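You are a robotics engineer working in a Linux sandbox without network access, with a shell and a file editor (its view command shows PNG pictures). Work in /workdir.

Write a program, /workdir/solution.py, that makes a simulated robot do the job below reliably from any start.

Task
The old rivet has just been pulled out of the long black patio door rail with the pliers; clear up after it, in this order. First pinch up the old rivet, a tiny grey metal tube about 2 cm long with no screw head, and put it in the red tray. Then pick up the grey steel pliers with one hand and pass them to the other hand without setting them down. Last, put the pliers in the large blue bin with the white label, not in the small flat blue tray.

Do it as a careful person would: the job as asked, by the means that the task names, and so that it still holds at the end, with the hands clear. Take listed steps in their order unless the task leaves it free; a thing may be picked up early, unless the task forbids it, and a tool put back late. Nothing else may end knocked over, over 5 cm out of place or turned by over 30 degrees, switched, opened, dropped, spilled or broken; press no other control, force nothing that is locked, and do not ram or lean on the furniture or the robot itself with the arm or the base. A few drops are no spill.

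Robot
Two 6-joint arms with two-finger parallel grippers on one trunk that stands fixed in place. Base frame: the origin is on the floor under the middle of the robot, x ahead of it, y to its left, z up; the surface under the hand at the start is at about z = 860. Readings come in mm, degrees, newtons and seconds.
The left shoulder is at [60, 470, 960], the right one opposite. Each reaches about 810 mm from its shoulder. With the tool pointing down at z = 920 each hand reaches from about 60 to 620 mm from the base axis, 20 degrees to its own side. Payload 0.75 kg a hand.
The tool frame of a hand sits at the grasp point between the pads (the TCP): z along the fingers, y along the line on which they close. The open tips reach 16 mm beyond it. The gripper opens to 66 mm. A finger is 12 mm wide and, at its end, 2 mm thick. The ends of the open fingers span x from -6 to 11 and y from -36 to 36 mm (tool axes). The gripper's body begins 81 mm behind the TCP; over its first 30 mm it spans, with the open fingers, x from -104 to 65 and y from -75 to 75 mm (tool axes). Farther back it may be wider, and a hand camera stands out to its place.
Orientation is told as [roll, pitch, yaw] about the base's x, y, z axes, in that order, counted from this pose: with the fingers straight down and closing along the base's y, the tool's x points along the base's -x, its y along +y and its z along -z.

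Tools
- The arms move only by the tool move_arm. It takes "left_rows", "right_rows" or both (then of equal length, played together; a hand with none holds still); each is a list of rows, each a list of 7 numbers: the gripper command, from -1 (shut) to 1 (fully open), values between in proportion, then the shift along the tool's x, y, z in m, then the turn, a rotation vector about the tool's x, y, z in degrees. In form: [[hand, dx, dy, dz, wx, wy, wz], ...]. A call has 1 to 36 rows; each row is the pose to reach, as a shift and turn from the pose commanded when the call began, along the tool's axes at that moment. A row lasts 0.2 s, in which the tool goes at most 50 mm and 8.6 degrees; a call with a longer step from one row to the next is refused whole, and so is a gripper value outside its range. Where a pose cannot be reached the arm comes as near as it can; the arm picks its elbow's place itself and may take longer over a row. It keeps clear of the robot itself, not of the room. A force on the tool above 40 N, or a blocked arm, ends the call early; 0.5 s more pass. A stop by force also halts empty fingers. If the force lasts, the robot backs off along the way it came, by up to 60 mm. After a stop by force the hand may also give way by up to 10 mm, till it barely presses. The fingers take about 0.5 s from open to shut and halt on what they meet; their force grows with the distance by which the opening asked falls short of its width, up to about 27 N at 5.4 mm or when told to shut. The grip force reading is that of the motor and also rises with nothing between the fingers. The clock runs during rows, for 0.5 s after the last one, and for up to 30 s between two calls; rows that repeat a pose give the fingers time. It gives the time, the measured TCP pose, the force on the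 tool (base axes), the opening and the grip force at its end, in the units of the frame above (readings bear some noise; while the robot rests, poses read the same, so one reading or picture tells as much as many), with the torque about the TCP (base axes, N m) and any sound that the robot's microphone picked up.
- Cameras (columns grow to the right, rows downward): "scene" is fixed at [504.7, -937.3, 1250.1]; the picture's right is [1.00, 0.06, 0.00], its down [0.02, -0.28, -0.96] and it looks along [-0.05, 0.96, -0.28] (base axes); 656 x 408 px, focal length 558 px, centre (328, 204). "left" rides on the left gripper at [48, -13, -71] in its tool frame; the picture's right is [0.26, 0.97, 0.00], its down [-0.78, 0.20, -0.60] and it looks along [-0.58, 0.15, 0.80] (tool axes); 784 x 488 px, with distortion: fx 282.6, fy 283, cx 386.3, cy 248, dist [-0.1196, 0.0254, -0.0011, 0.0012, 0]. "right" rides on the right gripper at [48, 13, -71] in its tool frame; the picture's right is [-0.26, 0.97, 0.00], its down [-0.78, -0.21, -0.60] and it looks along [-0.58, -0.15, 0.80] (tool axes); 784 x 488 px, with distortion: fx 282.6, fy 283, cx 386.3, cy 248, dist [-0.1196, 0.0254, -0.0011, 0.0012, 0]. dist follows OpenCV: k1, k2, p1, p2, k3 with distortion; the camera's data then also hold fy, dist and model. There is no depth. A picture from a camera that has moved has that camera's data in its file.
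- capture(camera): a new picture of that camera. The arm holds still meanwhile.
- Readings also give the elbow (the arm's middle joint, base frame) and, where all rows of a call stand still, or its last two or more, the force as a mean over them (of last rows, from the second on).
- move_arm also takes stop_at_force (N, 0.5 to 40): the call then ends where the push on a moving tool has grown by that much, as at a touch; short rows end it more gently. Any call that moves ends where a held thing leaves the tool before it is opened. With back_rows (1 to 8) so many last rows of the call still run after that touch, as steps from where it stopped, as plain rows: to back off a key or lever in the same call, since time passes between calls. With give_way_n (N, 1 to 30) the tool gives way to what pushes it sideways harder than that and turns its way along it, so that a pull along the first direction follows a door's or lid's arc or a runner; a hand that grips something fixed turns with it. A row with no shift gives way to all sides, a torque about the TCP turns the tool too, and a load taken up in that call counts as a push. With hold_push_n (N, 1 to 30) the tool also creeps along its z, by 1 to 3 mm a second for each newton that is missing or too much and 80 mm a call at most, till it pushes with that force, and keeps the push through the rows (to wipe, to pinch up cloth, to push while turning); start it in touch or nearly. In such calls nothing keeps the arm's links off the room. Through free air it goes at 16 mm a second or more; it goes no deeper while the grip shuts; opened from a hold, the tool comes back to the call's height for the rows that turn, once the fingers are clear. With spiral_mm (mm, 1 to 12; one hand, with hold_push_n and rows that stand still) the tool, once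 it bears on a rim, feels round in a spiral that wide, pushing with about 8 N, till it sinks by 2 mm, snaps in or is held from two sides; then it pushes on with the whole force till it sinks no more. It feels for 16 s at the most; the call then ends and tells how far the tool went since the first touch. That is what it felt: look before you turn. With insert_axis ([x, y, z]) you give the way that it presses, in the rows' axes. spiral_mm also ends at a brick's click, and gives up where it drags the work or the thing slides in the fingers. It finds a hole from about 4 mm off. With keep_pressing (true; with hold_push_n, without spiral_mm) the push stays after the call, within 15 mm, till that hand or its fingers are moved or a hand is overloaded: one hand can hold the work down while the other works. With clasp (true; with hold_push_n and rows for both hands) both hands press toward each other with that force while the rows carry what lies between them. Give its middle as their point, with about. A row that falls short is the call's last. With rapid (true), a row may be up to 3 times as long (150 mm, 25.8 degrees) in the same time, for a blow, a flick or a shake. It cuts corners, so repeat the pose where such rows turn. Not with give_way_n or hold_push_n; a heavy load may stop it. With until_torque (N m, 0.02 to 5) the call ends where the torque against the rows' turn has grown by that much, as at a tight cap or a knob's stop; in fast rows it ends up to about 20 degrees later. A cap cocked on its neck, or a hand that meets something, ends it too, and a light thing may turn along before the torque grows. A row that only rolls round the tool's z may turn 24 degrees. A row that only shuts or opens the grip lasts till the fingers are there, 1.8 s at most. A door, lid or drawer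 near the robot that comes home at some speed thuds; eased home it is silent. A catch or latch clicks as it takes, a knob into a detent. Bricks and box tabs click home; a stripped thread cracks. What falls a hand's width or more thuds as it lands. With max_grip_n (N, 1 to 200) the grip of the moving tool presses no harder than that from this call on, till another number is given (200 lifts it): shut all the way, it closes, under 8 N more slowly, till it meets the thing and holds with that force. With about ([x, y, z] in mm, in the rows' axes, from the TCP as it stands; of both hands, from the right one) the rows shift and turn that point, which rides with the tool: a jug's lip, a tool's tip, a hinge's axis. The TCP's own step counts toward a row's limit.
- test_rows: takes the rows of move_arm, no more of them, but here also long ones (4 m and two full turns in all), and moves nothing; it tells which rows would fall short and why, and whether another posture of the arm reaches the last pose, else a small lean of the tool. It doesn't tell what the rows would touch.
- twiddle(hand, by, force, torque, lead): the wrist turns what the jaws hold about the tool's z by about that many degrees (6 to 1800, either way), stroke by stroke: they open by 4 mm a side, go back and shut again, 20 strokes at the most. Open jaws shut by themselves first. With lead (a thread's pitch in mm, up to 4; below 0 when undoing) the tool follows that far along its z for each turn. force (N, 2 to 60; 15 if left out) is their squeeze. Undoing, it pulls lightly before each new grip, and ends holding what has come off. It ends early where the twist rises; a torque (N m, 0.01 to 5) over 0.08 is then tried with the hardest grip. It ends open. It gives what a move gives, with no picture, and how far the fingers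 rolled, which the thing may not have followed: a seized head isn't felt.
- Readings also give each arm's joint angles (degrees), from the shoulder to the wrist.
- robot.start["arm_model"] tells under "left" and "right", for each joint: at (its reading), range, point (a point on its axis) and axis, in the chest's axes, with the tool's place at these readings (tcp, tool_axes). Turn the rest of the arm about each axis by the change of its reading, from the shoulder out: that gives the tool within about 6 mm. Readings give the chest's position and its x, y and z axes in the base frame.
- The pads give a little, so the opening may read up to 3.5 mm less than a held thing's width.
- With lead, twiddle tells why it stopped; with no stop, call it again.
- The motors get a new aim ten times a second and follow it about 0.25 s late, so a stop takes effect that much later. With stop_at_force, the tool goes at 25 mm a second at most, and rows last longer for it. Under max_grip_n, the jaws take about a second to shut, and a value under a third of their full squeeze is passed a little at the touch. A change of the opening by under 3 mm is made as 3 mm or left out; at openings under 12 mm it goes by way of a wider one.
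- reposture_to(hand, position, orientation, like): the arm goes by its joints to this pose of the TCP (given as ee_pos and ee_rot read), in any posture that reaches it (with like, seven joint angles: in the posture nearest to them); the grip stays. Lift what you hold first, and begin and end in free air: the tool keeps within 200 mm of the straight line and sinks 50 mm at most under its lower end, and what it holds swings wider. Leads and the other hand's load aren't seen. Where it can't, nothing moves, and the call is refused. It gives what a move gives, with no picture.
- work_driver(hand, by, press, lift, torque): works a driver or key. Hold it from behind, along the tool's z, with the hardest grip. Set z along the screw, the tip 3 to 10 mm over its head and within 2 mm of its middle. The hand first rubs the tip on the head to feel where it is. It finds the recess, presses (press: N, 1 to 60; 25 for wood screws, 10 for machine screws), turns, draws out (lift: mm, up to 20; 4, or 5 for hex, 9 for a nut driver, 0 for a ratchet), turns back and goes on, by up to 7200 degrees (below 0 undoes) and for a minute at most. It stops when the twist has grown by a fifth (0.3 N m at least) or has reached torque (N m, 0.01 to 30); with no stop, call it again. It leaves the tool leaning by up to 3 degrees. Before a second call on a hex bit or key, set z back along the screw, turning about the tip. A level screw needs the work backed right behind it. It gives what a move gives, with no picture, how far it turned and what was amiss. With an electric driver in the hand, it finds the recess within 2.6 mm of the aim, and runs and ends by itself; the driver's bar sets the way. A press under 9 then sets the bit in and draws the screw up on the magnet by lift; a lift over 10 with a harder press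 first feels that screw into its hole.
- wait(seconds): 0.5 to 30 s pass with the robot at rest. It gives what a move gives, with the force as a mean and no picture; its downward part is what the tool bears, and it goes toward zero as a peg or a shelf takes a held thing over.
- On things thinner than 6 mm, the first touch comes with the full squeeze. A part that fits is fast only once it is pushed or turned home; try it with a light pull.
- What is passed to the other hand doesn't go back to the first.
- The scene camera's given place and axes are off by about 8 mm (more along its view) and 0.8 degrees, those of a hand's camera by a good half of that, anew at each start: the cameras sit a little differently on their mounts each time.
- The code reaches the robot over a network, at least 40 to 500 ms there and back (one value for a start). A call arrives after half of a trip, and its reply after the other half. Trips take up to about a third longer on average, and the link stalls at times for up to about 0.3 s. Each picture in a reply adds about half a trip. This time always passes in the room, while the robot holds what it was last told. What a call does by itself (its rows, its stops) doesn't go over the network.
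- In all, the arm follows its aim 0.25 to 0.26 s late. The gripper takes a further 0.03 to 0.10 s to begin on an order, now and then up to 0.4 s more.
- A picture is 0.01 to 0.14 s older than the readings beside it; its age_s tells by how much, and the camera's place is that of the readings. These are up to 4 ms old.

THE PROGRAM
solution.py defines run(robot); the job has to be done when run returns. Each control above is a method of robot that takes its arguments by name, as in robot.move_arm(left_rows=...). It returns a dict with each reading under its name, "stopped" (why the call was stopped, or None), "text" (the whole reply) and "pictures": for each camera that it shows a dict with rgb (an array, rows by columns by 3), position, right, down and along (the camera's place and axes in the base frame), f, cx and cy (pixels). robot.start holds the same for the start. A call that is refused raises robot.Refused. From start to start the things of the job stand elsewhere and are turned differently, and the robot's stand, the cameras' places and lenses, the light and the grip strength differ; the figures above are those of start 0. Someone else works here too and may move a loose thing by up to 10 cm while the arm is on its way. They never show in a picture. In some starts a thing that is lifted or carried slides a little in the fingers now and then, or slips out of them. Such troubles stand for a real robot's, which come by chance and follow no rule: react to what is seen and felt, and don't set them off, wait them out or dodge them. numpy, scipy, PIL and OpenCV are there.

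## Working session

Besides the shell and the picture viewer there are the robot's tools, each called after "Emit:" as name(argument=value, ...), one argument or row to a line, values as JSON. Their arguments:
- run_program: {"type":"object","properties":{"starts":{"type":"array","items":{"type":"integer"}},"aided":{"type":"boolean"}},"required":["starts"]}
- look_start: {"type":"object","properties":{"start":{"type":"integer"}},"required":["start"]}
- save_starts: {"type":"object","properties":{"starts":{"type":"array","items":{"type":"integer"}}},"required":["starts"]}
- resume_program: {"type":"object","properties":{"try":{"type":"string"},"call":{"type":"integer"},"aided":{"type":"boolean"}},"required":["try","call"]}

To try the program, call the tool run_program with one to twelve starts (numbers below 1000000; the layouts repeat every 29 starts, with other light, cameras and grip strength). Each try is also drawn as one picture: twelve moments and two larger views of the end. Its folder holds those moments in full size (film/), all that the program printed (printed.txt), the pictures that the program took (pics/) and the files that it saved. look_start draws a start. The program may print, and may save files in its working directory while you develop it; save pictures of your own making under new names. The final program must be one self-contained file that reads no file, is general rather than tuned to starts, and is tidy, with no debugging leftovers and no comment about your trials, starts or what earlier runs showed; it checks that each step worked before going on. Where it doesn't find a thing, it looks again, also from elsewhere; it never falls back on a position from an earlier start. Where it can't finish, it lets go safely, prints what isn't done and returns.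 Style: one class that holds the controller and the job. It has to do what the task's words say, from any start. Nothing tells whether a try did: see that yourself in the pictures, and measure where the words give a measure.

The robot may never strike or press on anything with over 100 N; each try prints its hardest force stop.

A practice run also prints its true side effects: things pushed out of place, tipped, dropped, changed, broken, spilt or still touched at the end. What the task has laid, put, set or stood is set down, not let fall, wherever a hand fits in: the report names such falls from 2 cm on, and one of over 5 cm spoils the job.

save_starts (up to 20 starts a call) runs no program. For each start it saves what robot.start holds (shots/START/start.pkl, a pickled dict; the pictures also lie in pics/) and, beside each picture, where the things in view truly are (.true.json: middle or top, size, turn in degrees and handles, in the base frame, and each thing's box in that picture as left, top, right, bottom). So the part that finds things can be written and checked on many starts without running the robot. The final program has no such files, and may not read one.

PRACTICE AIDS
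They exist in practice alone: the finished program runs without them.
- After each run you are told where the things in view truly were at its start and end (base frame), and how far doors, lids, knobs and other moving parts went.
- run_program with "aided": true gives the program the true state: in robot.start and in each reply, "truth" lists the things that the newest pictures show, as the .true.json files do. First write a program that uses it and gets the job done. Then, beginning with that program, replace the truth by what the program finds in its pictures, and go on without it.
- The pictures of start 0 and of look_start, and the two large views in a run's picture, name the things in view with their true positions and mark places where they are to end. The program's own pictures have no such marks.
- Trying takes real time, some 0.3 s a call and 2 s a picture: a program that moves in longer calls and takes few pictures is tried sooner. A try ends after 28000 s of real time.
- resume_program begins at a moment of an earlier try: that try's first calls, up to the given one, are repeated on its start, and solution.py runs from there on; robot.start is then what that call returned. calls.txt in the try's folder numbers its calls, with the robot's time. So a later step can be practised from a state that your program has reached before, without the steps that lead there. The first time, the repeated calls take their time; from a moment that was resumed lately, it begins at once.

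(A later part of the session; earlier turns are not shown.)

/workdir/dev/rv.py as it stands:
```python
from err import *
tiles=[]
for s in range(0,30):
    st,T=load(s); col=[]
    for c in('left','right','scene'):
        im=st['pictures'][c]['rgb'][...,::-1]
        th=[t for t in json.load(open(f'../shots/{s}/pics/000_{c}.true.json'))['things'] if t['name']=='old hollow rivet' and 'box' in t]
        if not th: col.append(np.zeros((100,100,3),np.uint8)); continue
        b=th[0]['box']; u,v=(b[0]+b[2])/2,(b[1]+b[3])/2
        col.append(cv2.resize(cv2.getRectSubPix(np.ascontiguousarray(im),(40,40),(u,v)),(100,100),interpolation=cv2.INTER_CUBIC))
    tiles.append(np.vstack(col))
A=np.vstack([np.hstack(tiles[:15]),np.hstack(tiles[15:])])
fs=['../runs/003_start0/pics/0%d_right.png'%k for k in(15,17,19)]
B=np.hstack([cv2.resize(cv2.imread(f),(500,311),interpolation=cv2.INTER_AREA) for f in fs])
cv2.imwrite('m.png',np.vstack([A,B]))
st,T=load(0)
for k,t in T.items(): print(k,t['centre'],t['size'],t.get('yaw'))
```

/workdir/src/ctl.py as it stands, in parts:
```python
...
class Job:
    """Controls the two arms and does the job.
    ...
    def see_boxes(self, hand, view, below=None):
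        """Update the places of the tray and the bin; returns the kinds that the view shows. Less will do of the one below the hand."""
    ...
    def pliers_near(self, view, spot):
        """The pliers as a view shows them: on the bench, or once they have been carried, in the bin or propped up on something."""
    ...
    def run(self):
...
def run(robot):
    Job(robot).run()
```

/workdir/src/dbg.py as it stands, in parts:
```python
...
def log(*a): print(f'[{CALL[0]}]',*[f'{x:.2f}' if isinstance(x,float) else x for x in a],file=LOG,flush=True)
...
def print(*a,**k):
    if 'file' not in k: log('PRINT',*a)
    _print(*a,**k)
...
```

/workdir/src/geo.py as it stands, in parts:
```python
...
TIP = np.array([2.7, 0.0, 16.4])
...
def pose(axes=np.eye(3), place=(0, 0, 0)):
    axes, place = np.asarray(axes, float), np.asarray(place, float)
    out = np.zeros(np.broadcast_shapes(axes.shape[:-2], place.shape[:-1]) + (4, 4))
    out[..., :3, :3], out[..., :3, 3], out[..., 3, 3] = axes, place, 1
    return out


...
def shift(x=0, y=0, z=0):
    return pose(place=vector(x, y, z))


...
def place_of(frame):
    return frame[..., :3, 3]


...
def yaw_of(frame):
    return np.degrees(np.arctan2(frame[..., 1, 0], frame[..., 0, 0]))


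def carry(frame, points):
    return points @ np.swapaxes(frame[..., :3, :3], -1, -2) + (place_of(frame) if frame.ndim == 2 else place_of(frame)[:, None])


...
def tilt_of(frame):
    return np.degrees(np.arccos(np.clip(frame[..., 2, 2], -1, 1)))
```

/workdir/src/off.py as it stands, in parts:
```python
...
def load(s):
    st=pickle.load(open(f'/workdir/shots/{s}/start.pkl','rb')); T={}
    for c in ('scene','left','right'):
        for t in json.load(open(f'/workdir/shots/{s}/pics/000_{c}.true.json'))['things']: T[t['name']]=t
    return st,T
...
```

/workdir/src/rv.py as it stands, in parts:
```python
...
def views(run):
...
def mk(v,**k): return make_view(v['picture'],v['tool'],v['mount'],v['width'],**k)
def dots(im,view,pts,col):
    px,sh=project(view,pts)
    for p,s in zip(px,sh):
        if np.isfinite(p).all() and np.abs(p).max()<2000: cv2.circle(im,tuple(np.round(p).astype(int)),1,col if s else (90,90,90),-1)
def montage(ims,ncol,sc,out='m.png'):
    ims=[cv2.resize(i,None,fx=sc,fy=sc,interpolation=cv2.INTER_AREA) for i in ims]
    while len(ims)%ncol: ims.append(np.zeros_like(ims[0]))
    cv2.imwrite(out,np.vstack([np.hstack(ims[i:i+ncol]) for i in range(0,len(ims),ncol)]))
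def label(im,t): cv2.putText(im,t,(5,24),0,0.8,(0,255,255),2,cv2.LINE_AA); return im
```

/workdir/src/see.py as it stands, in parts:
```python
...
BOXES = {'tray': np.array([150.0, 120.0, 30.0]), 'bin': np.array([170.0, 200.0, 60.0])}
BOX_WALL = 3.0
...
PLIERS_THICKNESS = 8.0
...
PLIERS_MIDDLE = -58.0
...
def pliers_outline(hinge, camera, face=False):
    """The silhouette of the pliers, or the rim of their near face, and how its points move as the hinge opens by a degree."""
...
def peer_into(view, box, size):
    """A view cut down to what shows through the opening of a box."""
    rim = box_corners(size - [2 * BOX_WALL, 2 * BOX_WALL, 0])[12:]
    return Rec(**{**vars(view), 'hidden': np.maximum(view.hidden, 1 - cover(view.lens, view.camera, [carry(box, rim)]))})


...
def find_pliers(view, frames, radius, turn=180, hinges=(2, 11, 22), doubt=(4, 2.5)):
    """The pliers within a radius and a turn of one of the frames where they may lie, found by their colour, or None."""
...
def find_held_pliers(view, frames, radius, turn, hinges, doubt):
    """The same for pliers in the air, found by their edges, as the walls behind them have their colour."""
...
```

```bash
cd /workdir/src; sed -n 330,700p ctl.py; cat dbg.py; cat rv.py; cat t24.py; cat lg.sh; cat build.py
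```

```text
            grasps = shift(z=-PLIERS_THICKNESS / 2) @ on_ground(leaning(trial.yaw, trial.pitch, trial.roll), opening)
            tools = pliers.pose @ lines @ grasps
            cost = ((trial.roll / (0.4 * rolls)) ** 2 + (trial.pitch / 25) ** 2 + ((trial.x - xs[0]) / 25) ** 2 + trial.yaw / 300
                    + (self.joints_for(hand, tools)[:, 5] / 250) ** 2 + 6 * (kind != wanted))
            if kind == wanted == 'balance':
                stowing = np.array([self.stowing(hand, held[None]).cost for held in inv(lines @ grasps)[trial.roll == 0]])
                cost += np.repeat(stowing - stowing.min(), len(cost) // len(stowing)) / 10
            best, cost = self.choose(hand, tools, cost, opening, self.box_around(pliers.pose @ shift(PLIERS_BALANCE)))
            square = lines[best] @ shift(z=-PLIERS_THICKNESS / 2) @ on_ground(leaning(trial.yaw[best], trial.pitch[best], 0), opening)
            options.append(Rec(final=kind == wanted, x=trial.x[best], side=trial.side[best], tool=grasps[best], held=inv(square),
                               opening=opening, cost=cost))
        return min(options, key=lambda option: option.cost)

    def stowing(self, hand, holds):
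        """The best of the given holds of the pliers, and the tool's pose for laying them on the bin's floor."""
        trial = grid(hold=range(len(holds)), way=range(4), slope=(-24, -17, -11, -5, 0, 5, 10), roll=range(-15, 16, 5),
                     lift=(0, 4, 8, 12, 16, 20, 25, 30, 36))
        hold = trial.hold.astype(int)
        lying = diagonals()[trial.way.astype(int)] @ shift(PLIERS_BALANCE) @ spin(y=-trial.slope) @ spin(x=trial.roll) @ shift(-PLIERS_BALANCE)
        tools = lying @ inv(holds)[hold]
        lowest = np.minimum(carry(lying, pliers_points())[..., 2].min(1), carry(tools, fingertips(44))[..., 2].min(1))
        raised = shift(z=BOX_WALL + 1 + trial.lift - lowest)
        tools = self.places['bin'] @ raised @ tools
        fall = (raised @ lying @ shift(PLIERS_BALANCE))[:, 2, 3] - BOX_WALL - PLIERS_THICKNESS / 2
        cost = ((fall / 7) ** 2 + lack(-fall, -38, 1) + ((180 - tilt_of(tools)) / 30) ** 2 + (trial.slope / 12) ** 2
                + (self.joints_for(hand, tools)[:, 5] / 150) ** 2)
        best, cost = self.choose(hand, tools, cost, 44, 'bin')
        return Rec(held=holds[hold[best]], tool=tools[best], fall=fall[best], cost=cost)

    def taking(self, hand):
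        return self.stowing(hand, body_holds(180, -np.arange(0, 37, 4.0)))

    def meeting(self, giver, taken):
        """The giver's pose for the pass. The pliers hang head down between the hands, so that they can't topple in the pinch."""
        taker = self.other(giver)
        side = taker.side
        trial = grid(x=(400, 440, 480), y=(-90, -30, 30), z=(180, 220, 260), yaw=range(-30, 31, 15), tip=range(-20, 31, 10), turn=(-20, 0, 20))
        frames = (shift(trial.x, side * trial.y, BENCH_Z + trial.z) @ spin(z=trial.yaw) @ spin(x=side * trial.tip) @ spin(y=trial.turn)
                  @ pose(np.column_stack([-UP, [-side, 0, 0], [0, side, 0]])) @ shift(-PLIERS_BALANCE))
        giving, taking = frames @ FLIP @ inv(giver.load.pose), frames @ inv(taken)
        cost = (trial.yaw / 40) ** 2 + (trial.turn / 20) ** 2 + ((trial.tip - 5) / 15) ** 2 + trial.z / 100 + ((trial.y + 30) / 100) ** 2
        cost += np.minimum(self.crowding(vector(trial.x, side * trial.y, BENCH_Z)[:, None] + rectangle((90, 90))[0] @ np.eye(2, 3)), 1)
        for hand, tools in ((giver, giving), (taker, taking), (taker, taking @ shift(z=-120))):
            joints = self.joints_for(hand, tools)
            lowest = carry(tools, np.vstack([hand_points(FULL_OPENING), [0, 0, -hand.chain.hand - 30]]))[..., 2].min(1)
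            cost += lack(self.room(hand, tools), 30, 8) + lack(joints[:, 4], 30, 8) + (joints[:, 3] / 150) ** 2 + (joints[:, 5] / 200) ** 2
            cost += lack(lowest, BENCH_Z + 110, 10)
        return giving[cost.argmin()]

    # Carrying and setting down

    def bring(self, hand, kind, plan, heights):
        """Lower the load into a box in stages, looking at the box from each."""
        for attempt in range(3):
            if attempt:
                self.locate_box(kind, hand)
            self.set_out(hand, shift(z=heights[0]) @ plan(hand).tool)
            for height in heights[:-1] + heights[-1:] * 4:
                before = self.places[kind]
                if height < heights[0]:
                    self.settle(hand, shift(z=height) @ plan(hand).tool, 5)
                seen = kind in self.see_boxes(hand, self.look(hand), kind)
                if height == heights[-1] and apart(self.places[kind], before) < 8:
                    break
            if seen:
                break
        goal = plan(hand).tool
        self.settle(hand, shift(z=heights[-1] - 12) @ goal)
        self.slide(hand, goal, 0.35)

    def put_down(self, hand, next_hand=None):
        """Lay what a hand holds on a free place of the bench, within reach of the hand that is to take it up again."""
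        trial = grid(x=range(340, 641, 30), y=range(-330, 331, 30), yaw=range(0, 360, 30))
        lying = shift(trial.x, trial.y, BENCH_Z + PLIERS_THICKNESS / 2) @ spin(z=trial.yaw) @ shift(-PLIERS_MIDDLE)
        tools = lying @ inv(hand.load.pose)
        cost = self.crowding(carry(lying, pliers_points(25))) + apart(tools, self.tool(hand)) / 200
        cost += lack(560, apart(tools, pose(place=(next_hand or hand).chain.shoulder)), 30)
        best, _ = self.choose(hand, tools, cost + (self.joints_for(hand, tools)[:, 5] / 150) ** 2, 44)
        self.set_out(hand, shift(z=TRAVEL_HEIGHT) @ tools[best])
        self.touch(hand, shift(z=8) @ tools[best])
        self.let_go(hand)

    # The rivet

    def rivet_near(self, view, spot, radius):
        """The ground under the likeliest rivet that a view shows near a spot, or None.

        Screws in the flat blue tray don't count, nor does a mark that could not be pinched up in many tries.
        """
        ground = levelled(spot, BENCH_Z + (BOX_WALL if self.box_around(spot) else 0))
        for rivet in find_rivets(view, ground, radius):
            beside = project(view, carry(rivet.pose, vector(0, [-8, 8], 0)))[0]
            tries = sum(apart(tool, rivet.pose) < 25 for tool in self.tried)
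            if tries < 5 and (sample(view.bin, beside).mean() < 0.5 or self.inside('bin', rivet.pose)):
                return rivet.pose @ shift(z=-RIVET_SIZE[1] / 2)
        return None

    def locate_rivet(self):
        """Where the rivet lies. Once it has been carried, the tray is searched first."""
        for view, spot in self.outlooks('rivet'):
            if 'rivet' in self.carried and 'tray' in view.boxes and speck_in_tray(view, self.places['tray']):
                return self.places['tray']
            rivet = self.rivet_near(view, spot, 190)
            if rivet is not None:
                return rivet
        raise LookupError('the rivet was not found')

    def pinch_rivet(self, hand, rivet):
        """Go down on the rivet and pinch it. Looks on the way correct the aim, or end the try if it has been moved."""
        grasp = self.rivet_grasp(hand, rivet)
        self.tried.append(rivet @ grasp.tool)
        self.set_out(hand, rivet @ grasp.tool @ shift(z=-TRAVEL_HEIGHT), RIVET_OPENING)
        for height, tolerance in ((55, 35), (18, 10)):
            self.settle(hand, rivet @ grasp.tool @ shift(z=-height))
            seen = self.rivet_near(self.look(hand), rivet, 45)
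            if seen is None:
                return
            self.places['rivet'] = seen = seen if seen[:3, 0] @ rivet[:3, 0] > 0 else seen @ spin(z=180)
            if apart(seen, rivet) > tolerance or abs(turn_of(inv(rivet) @ seen)[2]) > 25:
                return
            rivet = seen
        self.touch(hand, rivet @ grasp.tool)
        self.seize(hand, 'rivet', RIVET_WIDTHS, inv(grasp.tool))

    def clear_rivet(self):
        """Take the next step with the rivet. True once it is seen in the tray."""
        hand = self.holder()
        if hand:
            self.bring(hand, 'tray', self.rivet_drop, (130, 60))
            self.let_go(hand, 12)
            return False
        self.places['rivet'] = rivet = self.locate_rivet()
        if self.inside('tray', rivet):
            return True
        for kind in BOXES:
            if kind not in self.places:
                self.locate_box(kind)
        self.pinch_rivet(min(self.hands, key=lambda hand: self.rivet_grasp(hand, rivet).cost + self.rivet_drop(hand).cost), rivet)
        return False

    # The pliers

    def pliers_near(self, view, spot):
        """The pliers as a view shows them: on the bench, or once they have been carried, in the bin or propped up on something."""
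        flat = levelled(spot, BENCH_Z + PLIERS_THICKNESS / 2) @ shift(-PLIERS_MIDDLE)
        found = [find_pliers(view, [flat], 200, doubt=(4, 1.5 if view.boxes else 2.5))]
        if 'pliers' in self.carried and 'bin' in view.boxes:
            floors = self.places['bin'] @ shift(-PLIERS_MIDDLE, 0, BOX_WALL + PLIERS_THICKNESS / 2 + np.array([0, 15]))
            found.append(find_pliers(peer_into(view, self.places['bin'], BOXES['bin']), floors, 50, doubt=(6, 6)))
        if 'pliers' in self.carried and not any(pliers and pliers.fit > 0.8 for pliers in found):
            found.append(find_pliers(view, shift(z=np.array([12, 30, 55])) @ flat, 200, doubt=(15, 15)))
        return max(filter(None, found), key=lambda pliers: pliers.gain, default=None)

    def locate_pliers(self):
        for view, spot in self.outlooks('pliers'):
            pliers = self.pliers_near(view, spot)
            if pliers:
                self.places['pliers'] = pliers.pose @ shift(PLIERS_MIDDLE)
                return pliers
        raise LookupError('the pliers were not found')

    def next_grasp(self, pliers):
        """The hand that is to pick the pliers up, its grasp, and whether that hand has already been passed them."""
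        if self.receiver:
            grasp = self.pliers_grasp(self.receiver, pliers, 'balance')
            if grasp.cost < 40:
                return self.receiver, grasp, True
        options = [(hand, self.pliers_grasp(hand, pliers, 'handle'), False) for hand in self.hands]
        return min(options, key=lambda option: option[1].cost + self.taking(self.other(option[0])).cost)

    def grasp_pliers(self, pliers):
        """Go down on the pliers and grip them. Looks on the way correct the aim, or end the try if they have been moved."""
        def goal(back=0):
            return pliers.pose @ grip_line(grasp.x, grasp.side, pliers.hinge) @ grasp.tool @ shift(z=-back)

        hand, grasp, passed = self.next_grasp(pliers)
        self.tried.append(goal())
        self.set_out(hand, goal(TRAVEL_HEIGHT + 20))
        for back, opening, tolerance, doubt in ((75, FULL_OPENING, 35, (4, 2)), (24, grasp.opening, 10, (1.5, 0.7))):
            hand.opening = opening
            self.settle(hand, goal(back))
            pliers = find_pliers(self.look(hand), [pliers.pose], tolerance, 15, (pliers.hinge,), doubt)
            if pliers is None:
                return
            self.places['pliers'] = pliers.pose @ shift(PLIERS_MIDDLE)
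        self.touch(hand, goal())
        if self.seize(hand, 'pliers', HANDLE_WIDTHS if grasp.side else BODY_WIDTHS, grasp.held):
            hand.load.passed, hand.load.side = passed, grasp.side
            if not grasp.final:
                self.draw_nearer(hand, pliers.pose)

    def draw_nearer(self, hand, pliers):
        """Slide the gripped pliers over free bench toward the hand's shoulder, and let go."""
        way = hand.chain.shoulder - place_of(pliers)
        trial = grid(length=range(30, 131, 20), angle=np.arctan2(way[1], way[0]) + np.radians(range(-75, 76, 15)))
        moves = vector(trial.length * np.cos(trial.angle), trial.length * np.sin(trial.angle), 0)
        swept = np.concatenate([carry(pliers, pliers_points(10)) + part * moves[:, None] for part in (0.5, 1)], 1)
        beyond = norm((place_of(pliers @ shift(-75)) + moves - hand.chain.shoulder)[:, :2], axis=1) - 620
        tools = pose(place=moves + [0, 0, 2]) @ self.tool(hand)
        cost = self.crowding(swept) + self.crowding(carry(tools, hand_points(50))) + (np.maximum(beyond, 0) / 25) ** 2 + trial.length / 100
        try:
            self.slide(hand, tools[cost.argmin()], 0.35)
            self.slide(hand, shift(z=-2) @ tools[cost.argmin()], 0.35, free=False)
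        finally:
            self.let_go(hand)

    def pass_pliers(self, giver):
        """Hand the pliers over. The giver opens only once the other hand has them.

        If they can't be seen or gripped, they are laid down for a new start; only after that is the way in tried unseen.
        """
        def goal(back=0):
            shut = shift(TAKE_AT) @ spin(z=giver.load.side * pliers.hinge / 2) @ shift(-TAKE_AT)
            return pliers.pose @ shut @ inv(taken) @ shift(z=-back)

        taker = self.other(giver)
        taken = self.taking(taker).held
        self.set_out(giver, self.meeting(giver, taken))
        pinch = self.tool(giver) @ shift(*TIP)
        guesses = pinch @ spin(y=np.arange(-40, 41, 10)) @ TIP_TO_TOOL @ giver.load.pose @ FLIP
        for attempt, aside in enumerate((0, 25, -25)):
            pliers = Rec(pose=self.tool(giver) @ giver.load.pose @ FLIP, hinge=3.0)
            self.travel(taker, goal(125) @ shift(y=aside))
            view = self.look(taker)
            seen = find_held_pliers(view, guesses, 50, 20, (0, 8, 16, 25), (12, 8))
            if seen is None and (attempt < 2 or not self.failed_passes):
                continue
            pliers = follow_held_pliers(view, seen or pliers, 24)
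            self.settle(taker, goal(100), 10)
            taker.exit = self.tool(taker)
            for back, radius in ((70, 24), (45, 16), (25, 10)):
                self.settle(taker, goal(back), 5)
                pliers = follow_held_pliers(self.look(taker), pliers, radius)
            self.settle(taker, goal())
            if self.seize(taker, 'pliers', BODY_WIDTHS, taken, passed=True):
                giver.exit, taker.exit = self.tool(giver) @ shift(z=-100), None
                return self.let_go(giver, 16)
        self.failed_passes += 1
        self.put_down(giver)
        if self.failed_passes > 3:
            raise LookupError('the other hand does not get hold of the pliers')

    def stow_pliers(self, hand):
        """Lay the pliers along the bin's diagonal."""
        self.rise(self.other(hand))
        self.receiver = hand
        along = np.interp(self.width(hand), *BODY_TAPER) - place_of(inv(hand.load.pose) @ shift(*TIP) @ shift(z=-TAKE_DEPTH))[0]
        hand.load.pose = hand.load.pose @ shift(-along)
        self.bring(hand, 'bin', lambda hand: self.stowing(hand, hand.load.pose[None]), (150, 110, 80))
        hand.exit = shift(z=TRAVEL_HEIGHT) @ self.tool(hand)
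        self.grip(hand, 0, max_grip_n=3)
        self.let_go(hand)

    def clear_pliers(self):
        """Take the next step with the pliers. True once they have been passed and are seen in the bin.

        Where the other hand could not reach the bin, they are laid down for it, so that the pass goes the other way.
        """
        hand = self.holder()
        if hand is None:
            pliers = self.locate_pliers()
            if self.receiver and all(self.inside('bin', pliers.pose @ shift(x)) for x in (20, -135)):
                return True
            self.grasp_pliers(pliers)
        elif hand.load.passed:
            self.stow_pliers(hand)
        elif self.taking(self.other(hand)).cost > self.taking(hand).cost + HOPELESS:
            self.put_down(hand, self.other(hand))
        else:
            self.pass_pliers(hand)
        return False

    # The whole job

    def survey(self):
        """Have the hand that will hold the pliers last look at the bin."""
        self.locate_box('bin', self.other(self.nearer_hand(self.places.get('pliers', WORK_AREA))))
        return True

    def withdraw(self):
        for hand in self.hands:
            if hand.load:
                self.put_down(hand)
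        for hand in sorted(self.hands, key=lambda hand: hand.exit is None):
            self.park(hand)
        return True

    def persist(self, step, tries):
        """Repeat a step until it reports success. False if it never does."""
        for _ in range(tries):
            try:
                if step():
                    return True
            except InterruptedError as stop:
                print(f'Trying again: {stop}.')
            except (LookupError, self.robot.Refused) as trouble:
                print(f'Giving up: {trouble}.')
                break
        return False

    def run(self):
        self.first_look()
        rivet_done = self.persist(self.clear_rivet, 16)
        pliers_done = rivet_done and self.persist(self.survey, 3) and self.persist(self.clear_pliers, 30)
        if pliers_done and 'pliers' in self.fumbled:
            rivet_done = self.persist(self.clear_rivet, 8)
        clear = self.persist(self.withdraw, 4)
        for done, step in ((rivet_done, 'put the rivet in the red tray'), (self.receiver, 'pass the pliers to the other hand'),
                           (pliers_done, 'put the pliers in the blue bin'), (clear, 'take the hands clear')):
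            print('Done:' if done else 'Not done:', step)


def run(robot):
    Job(robot).run()


import pickle,time,traceback,warnings
warnings.filterwarnings('ignore',message='Gimbal')
np.set_printoptions(precision=1,suppress=True,linewidth=220)
LOG=open('log.txt','w'); VIEWS=[]; CALL=[0]
def log(*a): print(f'[{CALL[0]}]',*[f'{x:.2f}' if isinstance(x,float) else x for x in a],file=LOG,flush=True)
class Spy:
    def __init__(s,r): s.r=r; s.start=r.start; s.Refused=r.Refused; s.truth=None; s.keep(r.start)
    def keep(s,rep):
        if rep.get('truth'): s.truth={**(s.truth or {}),**{t['name']:t for t in rep['truth']}}
    def __getattr__(s,n):
        def f(**k):
            rep=getattr(s.r,n)(**k); CALL[0]+=1; s.keep(rep)
            if n!='capture':
                h='left' if 'left_rows' in k or k.get('hand')=='left' else 'right'
                log('   ',n[:4],h[0],'t',rep.get('time_s'),rep.get(h+'_ee_pos'),rep.get(h+'_ee_rot'),'F',rep.get(h+'_contact_force'),'w',rep.get('left_grip_width'),rep.get('right_grip_width'),'g',rep.get(h+'_grip_force'),rep.get('stopped') or '',[l for l in rep.get('text','').split('\n') if any(w in l for w in('reach','ound','thud','clear','short','leaves','left the'))] or '')
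                if rep.get('stopped'): log('STOP',rep['stopped'],'|',' '.join(l for l in rep['text'].split('\n') if not l.startswith(('left_','right_','chest','time'))))
            return rep
        return f
_vo=Job.view_of
def view_of(self,hand,picture):
    v=_vo(self,hand,picture); VIEWS.append(dict(call=CALL[0],hand=hand.name,picture={k:x for k,x in picture.items() if k!='rgb'},camera=v.camera,tool=v.tool,mount=hand.mount,tilt=hand.tilt,width=self.width(hand),held=self.load_parts(hand),truth=self.robot.truth)); pickle.dump(VIEWS,open('views.pkl','wb')); return v
Job.view_of=view_of
_fo=Job.follow
def follow(self,hand,path,*a,**k):
    r=_fo(self,hand,path,*a,**k); log('      miss',carry(read_pose(self.state,hand.name),TIP)-carry(forward(hand.chain,path[-1]),TIP),'q',np.round(path[-1]).astype(int)); return r
Job.follow=follow
def brief(r):
    if r is None: return 'None'
    if isinstance(r,list): return '['+', '.join(map(brief,r))+']'
    if isinstance(r,np.ndarray) and r.shape==(4,4): return f'<{place_of(r)} {Rotation.from_matrix(r[:3,:3]).as_euler("xyz",degrees=True)}>'
    if isinstance(r,Rec): return r.name if hasattr(r,'chain') else 'view' if hasattr(r,'lens') else '{'+' '.join(f'{k}={brief(v)}' for k,v in vars(r).items())+'}'
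    if isinstance(r,float): return f'{r:.2f}'
    if isinstance(r,np.ndarray) and r.size>12: return 'array'
    return str(r)
def traced(name):
    f=globals()[name]
    def g(*a,**k):
        r=f(*a,**k); log('  ',name,*[x for x in a if isinstance(x,str)],brief(r)); return r
    globals()[name]=g
for n in('find_box','find_pliers','find_held_pliers','find_rivets','speck_in_tray'): traced(n)
def tracem(name):
    f=getattr(Job,name)
    def g(self,*a,**k):
        if name[:5] not in('rivet','plier','stowi','meeti','level','touch','seize','next_','takin'): log('>>',name,*[brief(x) for x in a if not callable(x)])
        r=f(self,*a,**k); log('<<',name,*([self.width(a[0])] if name in('seize','stowing') else []),*([brief(x) for x in r] if isinstance(r,tuple) else [brief(r)]),*([turn_of(pose(a[0].tilt))] if name=='level' else [])); return r
    setattr(Job,name,g)
for n in('rivet_grasp','rivet_drop','pliers_grasp','stowing','meeting','level','pinch_rivet','bring','seize','put_down','locate_box','locate_rivet','locate_pliers','grasp_pliers','draw_nearer','pass_pliers','stow_pliers','touch','persist','withdraw'):
    if hasattr(Job,n): tracem(n)
_print=print
def print(*a,**k):
    if 'file' not in k: log('PRINT',*a)
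    _print(*a,**k)
def run(robot):
    j=Job(Spy(robot))
    try: j.run()
    finally: log('mounts',j.left.mount_fit,place_of(j.left.mount),j.right.mount_fit,place_of(j.right.mount),'t',j.state['time_s'])
import pickle,glob,sys,time
from ctl import *
import see
np.set_printoptions(precision=1,suppress=True,linewidth=200)
def views(run):
    d='/workdir/runs/'+run; V=pickle.load(open(d+'/views.pkl','rb'))
    fs=[f for f in sorted(glob.glob(d+'/pics/*.png')) if 'scene' not in f]
    import json
    meta=[(f,np.array(json.load(open(f[:-4]+'.json'))['position'])) for f in fs]
    used=set()
    for v in V:
        c=[(norm(p-v['picture']['position']),f) for f,p in meta if f.endswith(v['hand']+'.png') and f not in used]
        c=[x for x in c if x[0]<0.3] or [min(c)]
        v['file']=c[0][1]; used.add(v['file']); v['name']=v['file'].split('/')[-1][:-4]
        v['picture']['rgb']=cv2.imread(v['file'])[...,::-1].copy()
    return V
def mk(v,**k): return make_view(v['picture'],v['tool'],v['mount'],v['width'],**k)
def dots(im,view,pts,col):
    px,sh=project(view,pts)
    for p,s in zip(px,sh):
        if np.isfinite(p).all() and np.abs(p).max()<2000: cv2.circle(im,tuple(np.round(p).astype(int)),1,col if s else (90,90,90),-1)
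def montage(ims,ncol,sc,out='m.png'):
    ims=[cv2.resize(i,None,fx=sc,fy=sc,interpolation=cv2.INTER_AREA) for i in ims]
    while len(ims)%ncol: ims.append(np.zeros_like(ims[0]))
    cv2.imwrite(out,np.vstack([np.hstack(ims[i:i+ncol]) for i in range(0,len(ims),ncol)]))
def label(im,t): cv2.putText(im,t,(5,24),0,0.8,(0,255,255),2,cv2.LINE_AA); return im
# box regression on logged views
from rv import *
import re,see_v3
from multiprocessing import Pool
def one(run):
    out=[]; L=open(f'/workdir/runs/{run}/log.txt').read()
    calls={int(c) for c in re.findall(r'\[(\d+)\] +find_box',L)}
    known={}
    for v in views(run):
        if v['call'] not in calls: continue
        view=mk(v,held=v['held'])
        for kind in BOXES:
            o=None; t=time.time(); n=find_box(view,kind,WORK_AREA,400,(4,2.5),known.get(kind),0.2 if len(v['held']) else 0.3); t=time.time()-t
            if n: known[kind]=n.pose
            out.append(dict(run=run,call=v['call'],hand=v['hand'],kind=kind,old=o,new=n,held=bool(len(v['held'])),t=t,known=known.get(kind)))
    return out
if __name__=='__main__':
    runs=[r.split('/')[-1] for r in sorted(glob.glob('/workdir/runs/013_*'))]+['012_start17','012_start8','012_start26']
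    R=sum(Pool(2).map(one,runs),[]); pickle.dump(R,open('boxes.pkl','wb'))
    import itertools
    for (run,kind),g in itertools.groupby(sorted(R,key=lambda r:(r['run'],r['kind'],r['call'])),key=lambda r:(r['run'],r['kind'])):
        print(run[-3:],kind,' '.join('%d%s%s:%d,%d/%.0f'%(r['call'],r['hand'][0],'H'*r['held'],*place_of(r['new'].pose)[:2],yaw_of(r['new'].pose)%180) if r['new'] else '%dH-'%r['call'] for r in g if r['new'] or (r['held'] and kind=='bin')))
    print(np.mean([r['t'] for r in R]))
#!/bin/bash
# lg.sh run [from to]
grep -v "move \|miss\|find_box [a-z]* None\|<< level" /workdir/runs/$1/log.txt | awk -v a=${2:-0} -v b=${3:-9999} '{n=substr($1,2)+0; if(n>=a&&n<=b)print}' | sed 's/  */ /g; s/hinge=0.00 //; s/pose=//g; s/\[ /[/g' | cut -c1-${W:-200}
import sys,re
out=[]
for f in sys.argv[1:]:
    out+= [l for l in open('/workdir/src/'+f) if not re.match(r'from (geo|see|ctl|plan) import',l)]
open('/workdir/solution.py','w').writelines(out)
```

```bash
cd /workdir/src; cat fake.py; nproc; ls ../runs | tail -20; W=190 ./lg.sh 013_start101 85 130 | tail -40
```

```text
# offline planning check on the saved starts
import sys,pickle,runpy,os,time,numpy as np
from off import load,tpl
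from ctl import *
np.set_printoptions(precision=0,suppress=True,linewidth=220)
for s in map(int,sys.argv[1:]):
    st,T=load(s)
    class R: start=st; Refused=RuntimeError
    j=Job(R())
    for k,n in(('tray','red scrap tray'),('bin','blue roller bin')): j.places[k]=shift(*T[n]['centre'][:2],860)@spin(z=T[n]['yaw'])
    h,g,_=j.next_grasp(Rec(pose=tpl(T),hinge=11)); h.load=Rec(kind='pliers',pose=g.held)
    t=j.taking(j.other(h)); f=j.meeting(h,t.held); P=f@g.held; tk=P@FLIP@inv(t.held); z=g.tool[:3,2]
    print(s,h.name[0],'final' if g.final else 'DRAG',g.x,g.side,'p/r',np.degrees(np.arcsin(z[:2])),'c%.1f'%g.cost,'| fall %.0f c%.1f lean %.0f'%(t.fall,t.cost,np.degrees(np.arcsin(t.held[2,0]))),'| meet',place_of(P),'tilt %.0f'%np.degrees(np.arccos(-P[2,0])),j.joints_for(h,f),j.joints_for(j.other(h),tk),'room %.0f %.0f'%(j.room(h,f),j.room(j.other(h),tk)))
2
009_start7
010_start12
010_start16
010_start17
010_start19
010_start4
010_start7
011_start17
012_start10
012_start17
012_start26
012_start8
013_start10
013_start101
013_start102
013_start103
013_start105
013_start107
013_start108
013_start109
[102] find_pliers None
[102] find_pliers None
[102] find_pliers None
[104] find_box bin {<[582. 39.3 860.2] [-0.8 -0.1 2.4]> shown=0.77 fit=0.63 gain=3.45 score=0.49}
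[104] find_box tray {<[418.8 -147.7 861.7] [-0.3 0.6 91.5]> shown=0.43 fit=1.00 gain=14.55 score=0.36}
[104] find_pliers None
[104] find_pliers None
[104] find_pliers None
[108] find_box bin {<[533.1 45.4 854.3] [-0.8 -1.6 87.5]> shown=0.55 fit=0.74 gain=12.36 score=0.42}
[108] find_pliers None
[108] find_pliers None
[108] find_pliers None
[111] find_pliers None
[111] find_pliers None
[114] find_box bin {<[537. 36.5 861.3] [-1.1 0.1 88.6]> shown=0.73 fit=0.85 gain=11.97 score=0.56}
[114] find_pliers None
[114] find_pliers None
[114] find_pliers None
[117] find_box tray {<[419.7 -137.3 857.8] [-0.3 -0.7 93.3]> shown=0.84 fit=0.99 gain=21.70 score=0.79}
[117] find_box bin {<[532.7 62.1 864. ] [-1.2 -0.2 93. ]> shown=0.83 fit=0.84 gain=11.75 score=0.52}
[117] find_pliers None
[117] find_pliers None
[117] find_pliers None
[119] find_box tray {<[405.6 -139.4 861.2] [-0.5 -1.1 93.7]> shown=0.84 fit=1.00 gain=19.86 score=0.75}
[119] find_pliers None
[119] find_pliers None
[121] find_box bin {<[511.9 41.5 859.2] [-0. 0.2 94. ]> shown=0.36 fit=0.78 gain=8.39 score=0.25}
[121] find_pliers None
[121] find_pliers None
[121] find_pliers None
[123] find_pliers None
[123] find_pliers None
[126] find_box bin {<[522.6 44.2 850.5] [1.5 -1.5 88.7]> shown=0.80 fit=0.94 gain=22.28 score=0.44}
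[126] find_pliers None
[126] find_pliers None
[126] find_pliers None
[129] find_box bin {<[525.6 47.7 855.4] [-1.9 0.7 93.2]> shown=0.71 fit=0.83 gain=13.75 score=0.37}
[129] find_pliers None
[129] find_pliers None
[129] find_pliers None
```

```bash
cd /workdir/src; cat > t25.py <<'E'
# pliers_near regression on logged gaze views
from rv import *
import re
from multiprocessing import Pool
def one(run):
    out=[]; L=open(f'/workdir/runs/{run}/log.txt').read().split('\n')
    # calls in locate_pliers
    inside=False; calls={}; carried=False
    for l in L:
        if '>> locate_pliers' in l: inside=True
        if '<< locate_pliers' in l or 'PRINT' in l: inside=False
        if '<< seize' in l and '>> grasp_pliers' in ''.join(L[:L.index(l)]): carried=True
        m=re.match(r'\[(\d+)\] +find_pliers',l)
        if m and inside: calls[int(m[1])]=carried
    j=Job.__new__(Job); j.places={}; j.carried=set()
    for v in views(run):
        if v['call'] not in calls: continue
        view=mk(v,held=v['held']); h=Rec(tilt=np.eye(3))
        j.carried={'pliers'} if calls[v['call']] else set()
        j.see_boxes(h,view)
        c=view.camera; d=carry(view.tool,TIP+[20,0,0])-place_of(c); spot=pose(place=place_of(c)+d*(860-c[2,3])/d[2])
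        t=time.time(); p=j.pliers_near(view,spot); t=time.time()-t
        im=v['picture']['rgb'][...,::-1].copy()
        if p: dots(im,view,carry(p.pose,pliers_outline(p.hinge,inv(p.pose)@view.camera)[0]),(0,255,0))
        label(im,f"{run[9:]} {v['call']} {p.fit if p else 0:.2f}")
        inb=p and 'bin' in j.places and all(j.inside('bin', p.pose @ shift(x)) for x in (20, -135))
        out.append((f"{run[9:]} {v['call']} {'C' if j.carried else ' '} {view.boxes} "+(f"{place_of(p.pose@shift(PLIERS_MIDDLE))} yaw {yaw_of(p.pose):.0f} tilt {tilt_of(p.pose):.0f} h {p.hinge:.0f} fit {p.fit:.2f} sh {p.shown:.2f} g {p.gain:.0f} {'IN' if inb else ''}" if p else 'None')+f' {t:.1f}s',im,bool(j.carried)))
    return out
if __name__=='__main__':
    runs=sys.argv[1:] or [r.split('/')[-1] for r in sorted(glob.glob('/workdir/runs/013_*'))]+['012_start17','012_start8','012_start26']
    R=sum(Pool(2).map(one,runs),[]); pickle.dump(R,open('pn.pkl','wb'))
    for r in R: print(r[0])
E
time python3 t25.py
```

```text
10 31   [] [ 680.5 -265.6  860.4] yaw -103 tilt 0 h 11 fit 0.95 sh 0.93 g 28  1.0s
10 74 C ['bin'] None 4.2s
10 76 C ['bin'] None 4.4s
10 79 C ['bin'] [551.4  28.8 875.7] yaw 140 tilt 3 h -0 fit 0.91 sh 0.76 g 15 IN 1.5s
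101 31   [] [ 673.1 -378.5  862.7] yaw 140 tilt 1 h 11 fit 0.85 sh 0.87 g 13  1.0s
101 102 C ['bin'] [555.3  61.5 883.2] yaw 155 tilt 5 h 21 fit 0.55 sh 0.99 g -0 IN 4.3s
101 104 C ['bin', 'tray'] None 4.3s
101 108 C ['bin'] None 4.4s
101 111 C ['bin'] None 4.3s
101 114 C ['bin'] None 5.0s
101 117 C ['tray', 'bin'] [554.6  66.7 891. ] yaw 156 tilt 5 h 20 fit 0.62 sh 0.94 g 3 IN 4.9s
101 119 C ['tray', 'bin'] None 5.0s
101 121 C [] None 4.1s
101 123 C [] None 3.8s
101 126 C ['bin'] None 4.1s
101 129 C ['bin'] None 4.2s
101 132 C ['bin', 'tray'] None 4.1s
101 135 C ['tray', 'bin'] None 4.2s
101 137 C ['tray', 'bin'] None 4.0s
101 139 C ['tray'] None 3.6s
101 141 C [] None 3.6s
102 30   [] [ 630.9 -248.   864.7] yaw -38 tilt 1 h 11 fit 0.92 sh 0.93 g 26  1.0s
102 70 C ['bin', 'tray'] [524.7 112.1 872.7] yaw 129 tilt 4 h -1 fit 0.88 sh 1.00 g 23 IN 1.7s
103 45   [] [ 722.8 -275.4  864. ] yaw 127 tilt 0 h 11 fit 0.92 sh 0.98 g 25  0.9s
103 62 C ['tray'] [ 699.5 -182.5  862.5] yaw 100 tilt 0 h 1 fit 0.90 sh 0.90 g 18  1.0s
103 107 C ['bin'] None 4.6s
103 109 C ['bin', 'tray'] None 4.5s
103 113 C ['bin', 'tray'] [579.5  53.  872.7] yaw 142 tilt 5 h 0 fit 0.84 sh 0.91 g 14 IN 1.8s
105 29   [] [ 597.1 -262.1  865.2] yaw 5 tilt 1 h 11 fit 0.94 sh 1.00 g 29  0.9s
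105 71 C ['bin'] None 4.4s
105 73 C ['bin', 'tray'] [508.8  37.5 852.5] yaw 149 tilt 5 h 4 fit 0.57 sh 0.79 g 2 IN 4.2s
105 76 C ['bin'] [487.4  47.6 880.5] yaw 148 tilt 3 h -1 fit 0.89 sh 0.91 g 13 IN 1.6s
107 30   [] [ 579.6 -263.7  863.6] yaw 170 tilt 1 h 11 fit 0.96 sh 0.91 g 26  1.0s
107 73 C ['bin'] None 4.9s
107 75 C ['bin'] None 4.4s
107 78 C ['bin'] [552.   21.5 876.5] yaw 115 tilt 4 h -0 fit 0.91 sh 0.60 g 12 IN 1.6s
108 31   [] [ 720.6 -278.1  856.7] yaw -114 tilt 2 h 13 fit 0.97 sh 0.97 g 22  1.2s
108 74 C ['bin'] [542.2  73.1 863.7] yaw 133 tilt 0 h 0 fit 0.85 sh 1.00 g 17 IN 1.7s
109 30   [] [ 571.5 -380.2  861.9] yaw 106 tilt 1 h 11 fit 0.90 sh 1.00 g 27  0.9s
109 70 C ['bin'] [546.6  17.6 857.9] yaw 127 tilt 9 h 1 fit 0.56 sh 1.00 g 4 IN 4.6s
109 72 C ['bin', 'tray'] [532.2   8.7 873.8] yaw 123 tilt 2 h 0 fit 0.57 sh 0.61 g 3 IN 4.3s
109 75 C ['bin'] [530.2  17.8 883. ] yaw 122 tilt 4 h -1 fit 0.94 sh 0.67 g 14 IN 1.7s
17 34   ['tray'] [ 684.8 -110.   862.1] yaw 126 tilt 0 h 12 fit 0.92 sh 0.57 g 12  1.0s
17 67 C ['tray'] [ 572.6 -199.5  863.5] yaw 37 tilt 1 h 24 fit 0.95 sh 1.00 g 28  1.0s
17 112 C ['bin', 'tray'] [542.9 178.4 876. ] yaw 154 tilt 7 h 1 fit 0.88 sh 1.00 g 21 IN 1.6s
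8 31   [] [ 712.  -193.5  863.2] yaw -165 tilt 2 h 11 fit 0.95 sh 0.95 g 24  0.8s
8 76 C ['bin', 'tray'] [600.7 206.6 874.3] yaw 141 tilt 8 h -1 fit 0.87 sh 0.96 g 20 IN 1.7s
26 31   [] [ 706.6 -240.1  863.7] yaw -116 tilt 0 h 11 fit 0.97 sh 1.00 g 30  1.0s
26 62 C ['bin', 'tray'] [ 557.8 -195.8  863.3] yaw -87 tilt 1 h 8 fit 0.96 sh 1.00 g 28  1.6s
26 107 C ['bin'] None 3.9s
real	1m39.850s
user	2m58.591s
sys	0m10.957s
```

```bash
cd /workdir/src; cat > t26.py <<'E'
from rv import *
R=pickle.load(open('pn.pkl','rb'))
want=sys.argv[1].split(',')
ims=[r[1] for w in want for r in R if r[0].startswith(w.replace(':',' ')+' ')]
montage(ims,3,0.8)
E
python3 t26.py 10:74,10:76,103:107,105:71,105:73,107:73,109:70,101:102,26:107
```

```text
(no output)
```

View /workdir/src/m.png

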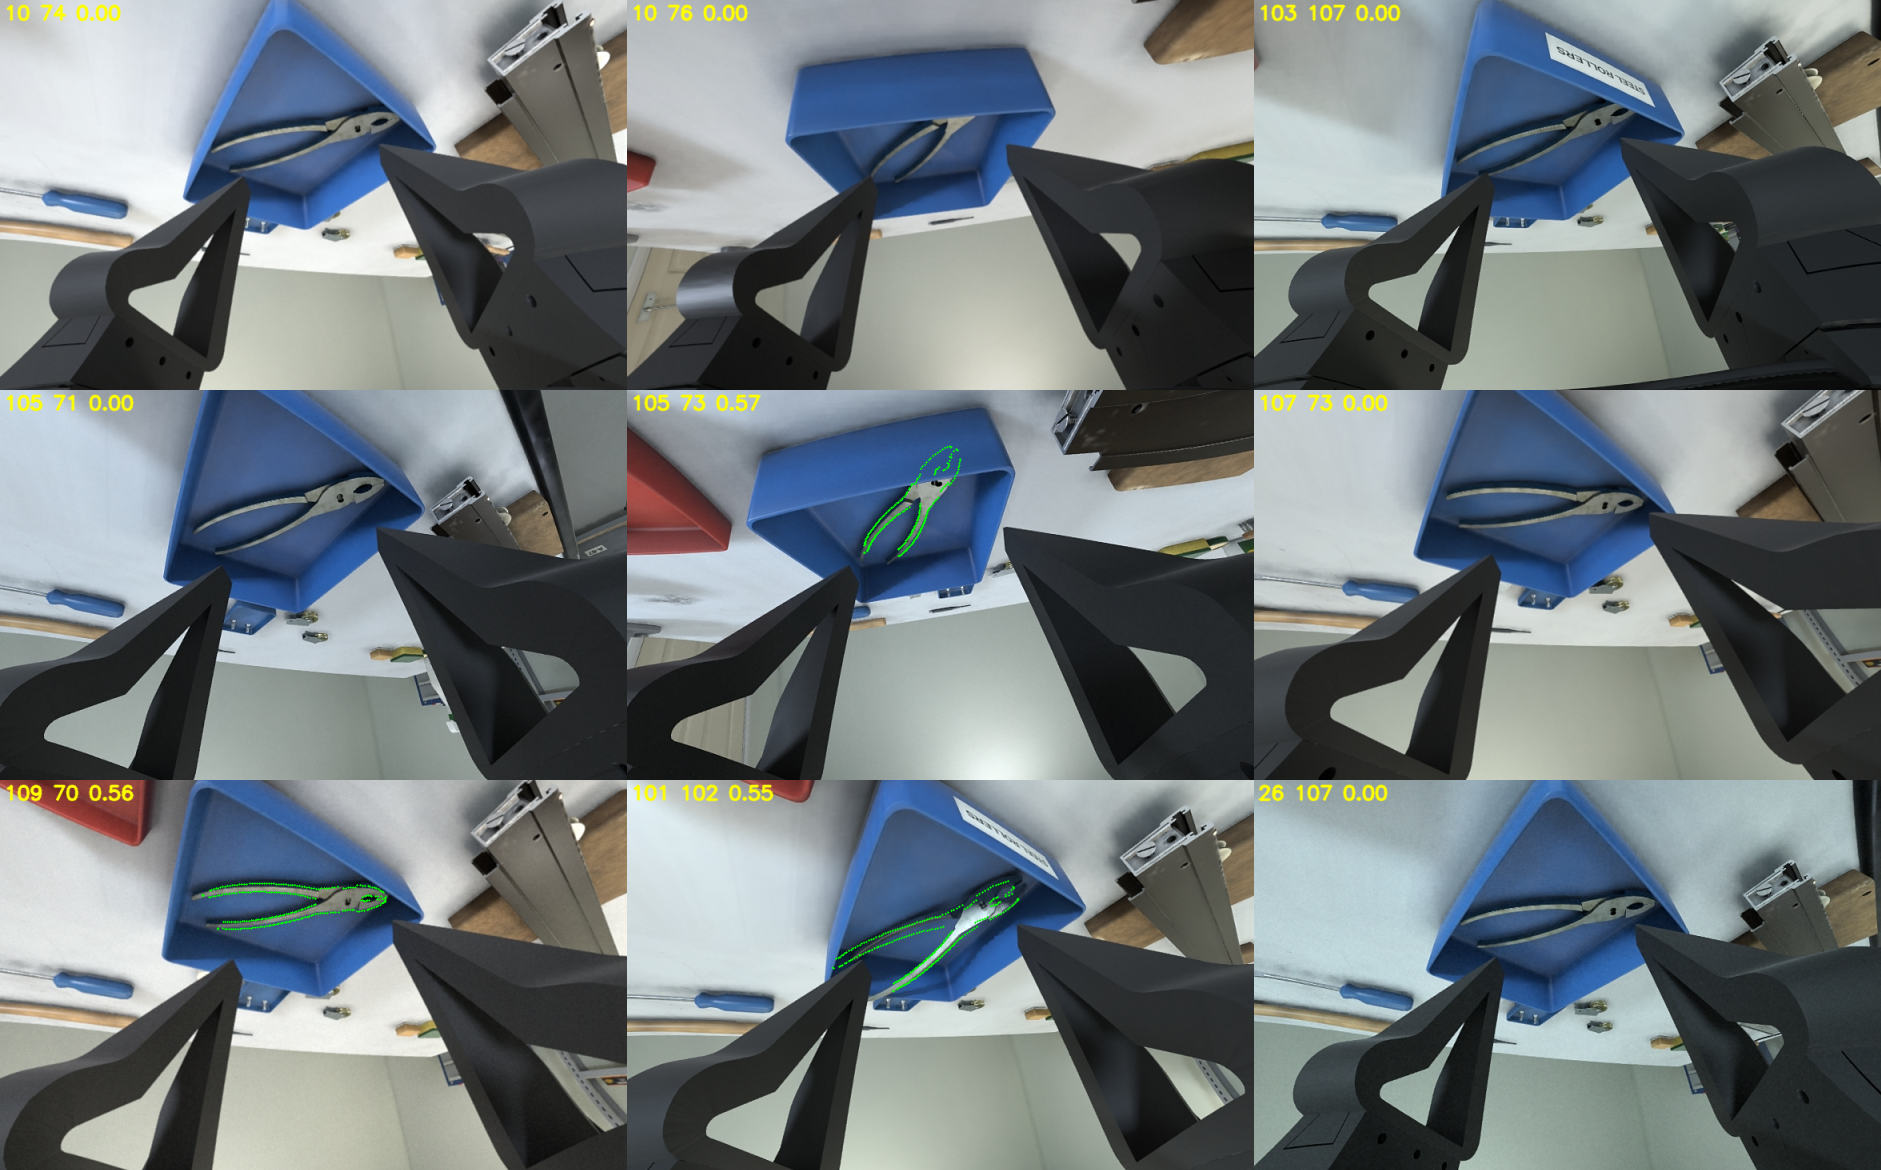

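```bash
cd /workdir/src; python3 - <<'E'
s=open('ctl.py').read()
old="""            floors = self.places['bin'] @ shift(-PLIERS_MIDDLE, 0, BOX_WALL + PLIERS_THICKNESS / 2 + np.array([0, 15]))
            found.append(find_pliers(peer_into(view, self.places['bin'], BOXES['bin']), floors, 50, doubt=(6, 6)))
"""
new="""            floors = self.places['bin'] @ shift(-PLIERS_MIDDLE, 0, BOX_WALL + PLIERS_THICKNESS / 2 + np.array([0, 15]))
            found.append(find_held_pliers(peer_into(view, self.places['bin'], BOXES['bin']), floors, 50, 180, (0, 10, 22), (6, 6)))
"""
assert old in s
s=s.replace(old,new)
s=s.replace("found.append(find_pliers(view, shift(z=np.array([12, 30, 55])) @ flat, 200, doubt=(15, 15)))","found.append(find_held_pliers(view, shift(z=np.array([12, 30, 55])) @ flat, 200, 180, (2, 20), (15, 15)))")
open('ctl.py','w').write(s)
E
time python3 t25.py | grep " C "
```

```text
10 74 C ['bin'] [550.1  28.5 869.5] yaw 137 tilt 4 h -2 fit 0.91 sh 0.94 g 24 IN 1.7s
10 76 C ['bin'] [540.9  25.8 880.7] yaw 136 tilt 2 h 2 fit 0.70 sh 0.71 g 6 IN 3.9s
10 79 C ['bin'] [551.6  28.  872.8] yaw 140 tilt 4 h -0 fit 0.92 sh 0.75 g 16 IN 1.7s
101 102 C ['bin'] None 4.4s
101 104 C ['bin', 'tray'] [684.1  21.2 891.3] yaw 150 tilt 5 h 10 fit 0.60 sh 1.00 g 2  4.1s
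101 108 C ['bin'] None 4.2s
101 111 C ['bin'] None 4.2s
101 114 C ['bin'] None 4.5s
101 117 C ['tray', 'bin'] [513.7  27.9 927.5] yaw 158 tilt 5 h 15 fit 0.63 sh 0.88 g 4 IN 4.0s
101 119 C ['tray', 'bin'] None 3.8s
101 121 C [] [ 863.6 -213.6  903.1] yaw 101 tilt 3 h 7 fit 0.66 sh 1.00 g 6  2.9s
101 123 C [] [ 939.3 -192.3  870.3] yaw -98 tilt 1 h 22 fit 0.65 sh 0.90 g 5  3.0s
101 126 C ['bin'] None 3.9s
101 129 C ['bin'] None 4.1s
101 132 C ['bin', 'tray'] None 4.0s
101 135 C ['tray', 'bin'] None 4.0s
101 137 C ['tray', 'bin'] None 4.1s
101 139 C ['tray'] None 3.4s
101 141 C [] [ 933.8 -235.5  866.9] yaw -98 tilt 5 h 20 fit 0.67 sh 0.67 g 4  3.2s
102 70 C ['bin', 'tray'] [524.4 111.  871.1] yaw 130 tilt 5 h -0 fit 0.96 sh 1.00 g 29 IN 1.7s
103 62 C ['tray'] [ 699.5 -182.5  862.5] yaw 100 tilt 0 h 1 fit 0.90 sh 0.90 g 18  1.1s
103 107 C ['bin'] [575.8  58.1 870.6] yaw 144 tilt 3 h -1 fit 0.91 sh 0.84 g 21 IN 2.0s
103 109 C ['bin', 'tray'] [866.   58.8 875.1] yaw 95 tilt 11 h 0 fit 0.95 sh 1.00 g 13  4.5s
103 113 C ['bin', 'tray'] [579.1  53.1 868.6] yaw 142 tilt 0 h 0 fit 0.89 sh 0.92 g 18 IN 1.9s
105 71 C ['bin'] [487.1  38.7 868.8] yaw 145 tilt 3 h -1 fit 0.95 sh 0.99 g 27 IN 1.8s
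105 73 C ['bin', 'tray'] [461.2  42.9 878.4] yaw 148 tilt 1 h -1 fit 0.71 sh 0.73 g 6 IN 4.2s
105 76 C ['bin'] [494.5  44.4 867.4] yaw 148 tilt 2 h 0 fit 0.95 sh 0.92 g 15 IN 1.8s
107 73 C ['bin'] [561.5  16.2 870.5] yaw 118 tilt 3 h -1 fit 0.94 sh 1.00 g 28 IN 1.9s
107 75 C ['bin'] [567.5  11.  866.2] yaw 116 tilt 2 h -1 fit 0.69 sh 0.69 g 7 IN 4.2s
107 78 C ['bin'] [552.9  19.6 868.7] yaw 114 tilt 1 h -0 fit 0.93 sh 0.61 g 14 IN 2.1s
108 74 C ['bin'] [539.3  73.4 866.4] yaw 134 tilt 3 h -0 fit 0.96 sh 1.00 g 24 IN 1.8s
109 70 C ['bin'] [536.9   9.1 870.6] yaw 124 tilt 5 h -1 fit 0.93 sh 1.00 g 27 IN 4.1s
109 72 C ['bin', 'tray'] [671.3 -40.1 890.9] yaw -74 tilt 1 h 25 fit 0.68 sh 0.81 g 5  4.0s
109 75 C ['bin'] [532.   13.6 874.6] yaw 122 tilt 2 h -0 fit 0.94 sh 0.67 g 15 IN 1.8s
17 67 C ['tray'] [ 572.6 -199.5  863.5] yaw 37 tilt 1 h 24 fit 0.95 sh 1.00 g 28  0.9s
17 112 C ['bin', 'tray'] [543.5 178.7 868.4] yaw 153 tilt 3 h 0 fit 0.96 sh 1.00 g 26 IN 1.7s
8 76 C ['bin', 'tray'] [601.3 207.2 868.9] yaw 141 tilt 4 h -0 fit 0.93 sh 0.96 g 23 IN 1.8s
26 62 C ['bin', 'tray'] [ 557.8 -195.8  863.3] yaw -87 tilt 1 h 8 fit 0.96 sh 1.00 g 28  1.8s
26 107 C ['bin'] [523.2  14.4 872.4] yaw 134 tilt 3 h 1 fit 0.79 sh 0.98 g 18 IN 3.9s
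real	1m30.650s
user	2m46.138s
sys	0m6.418s
```

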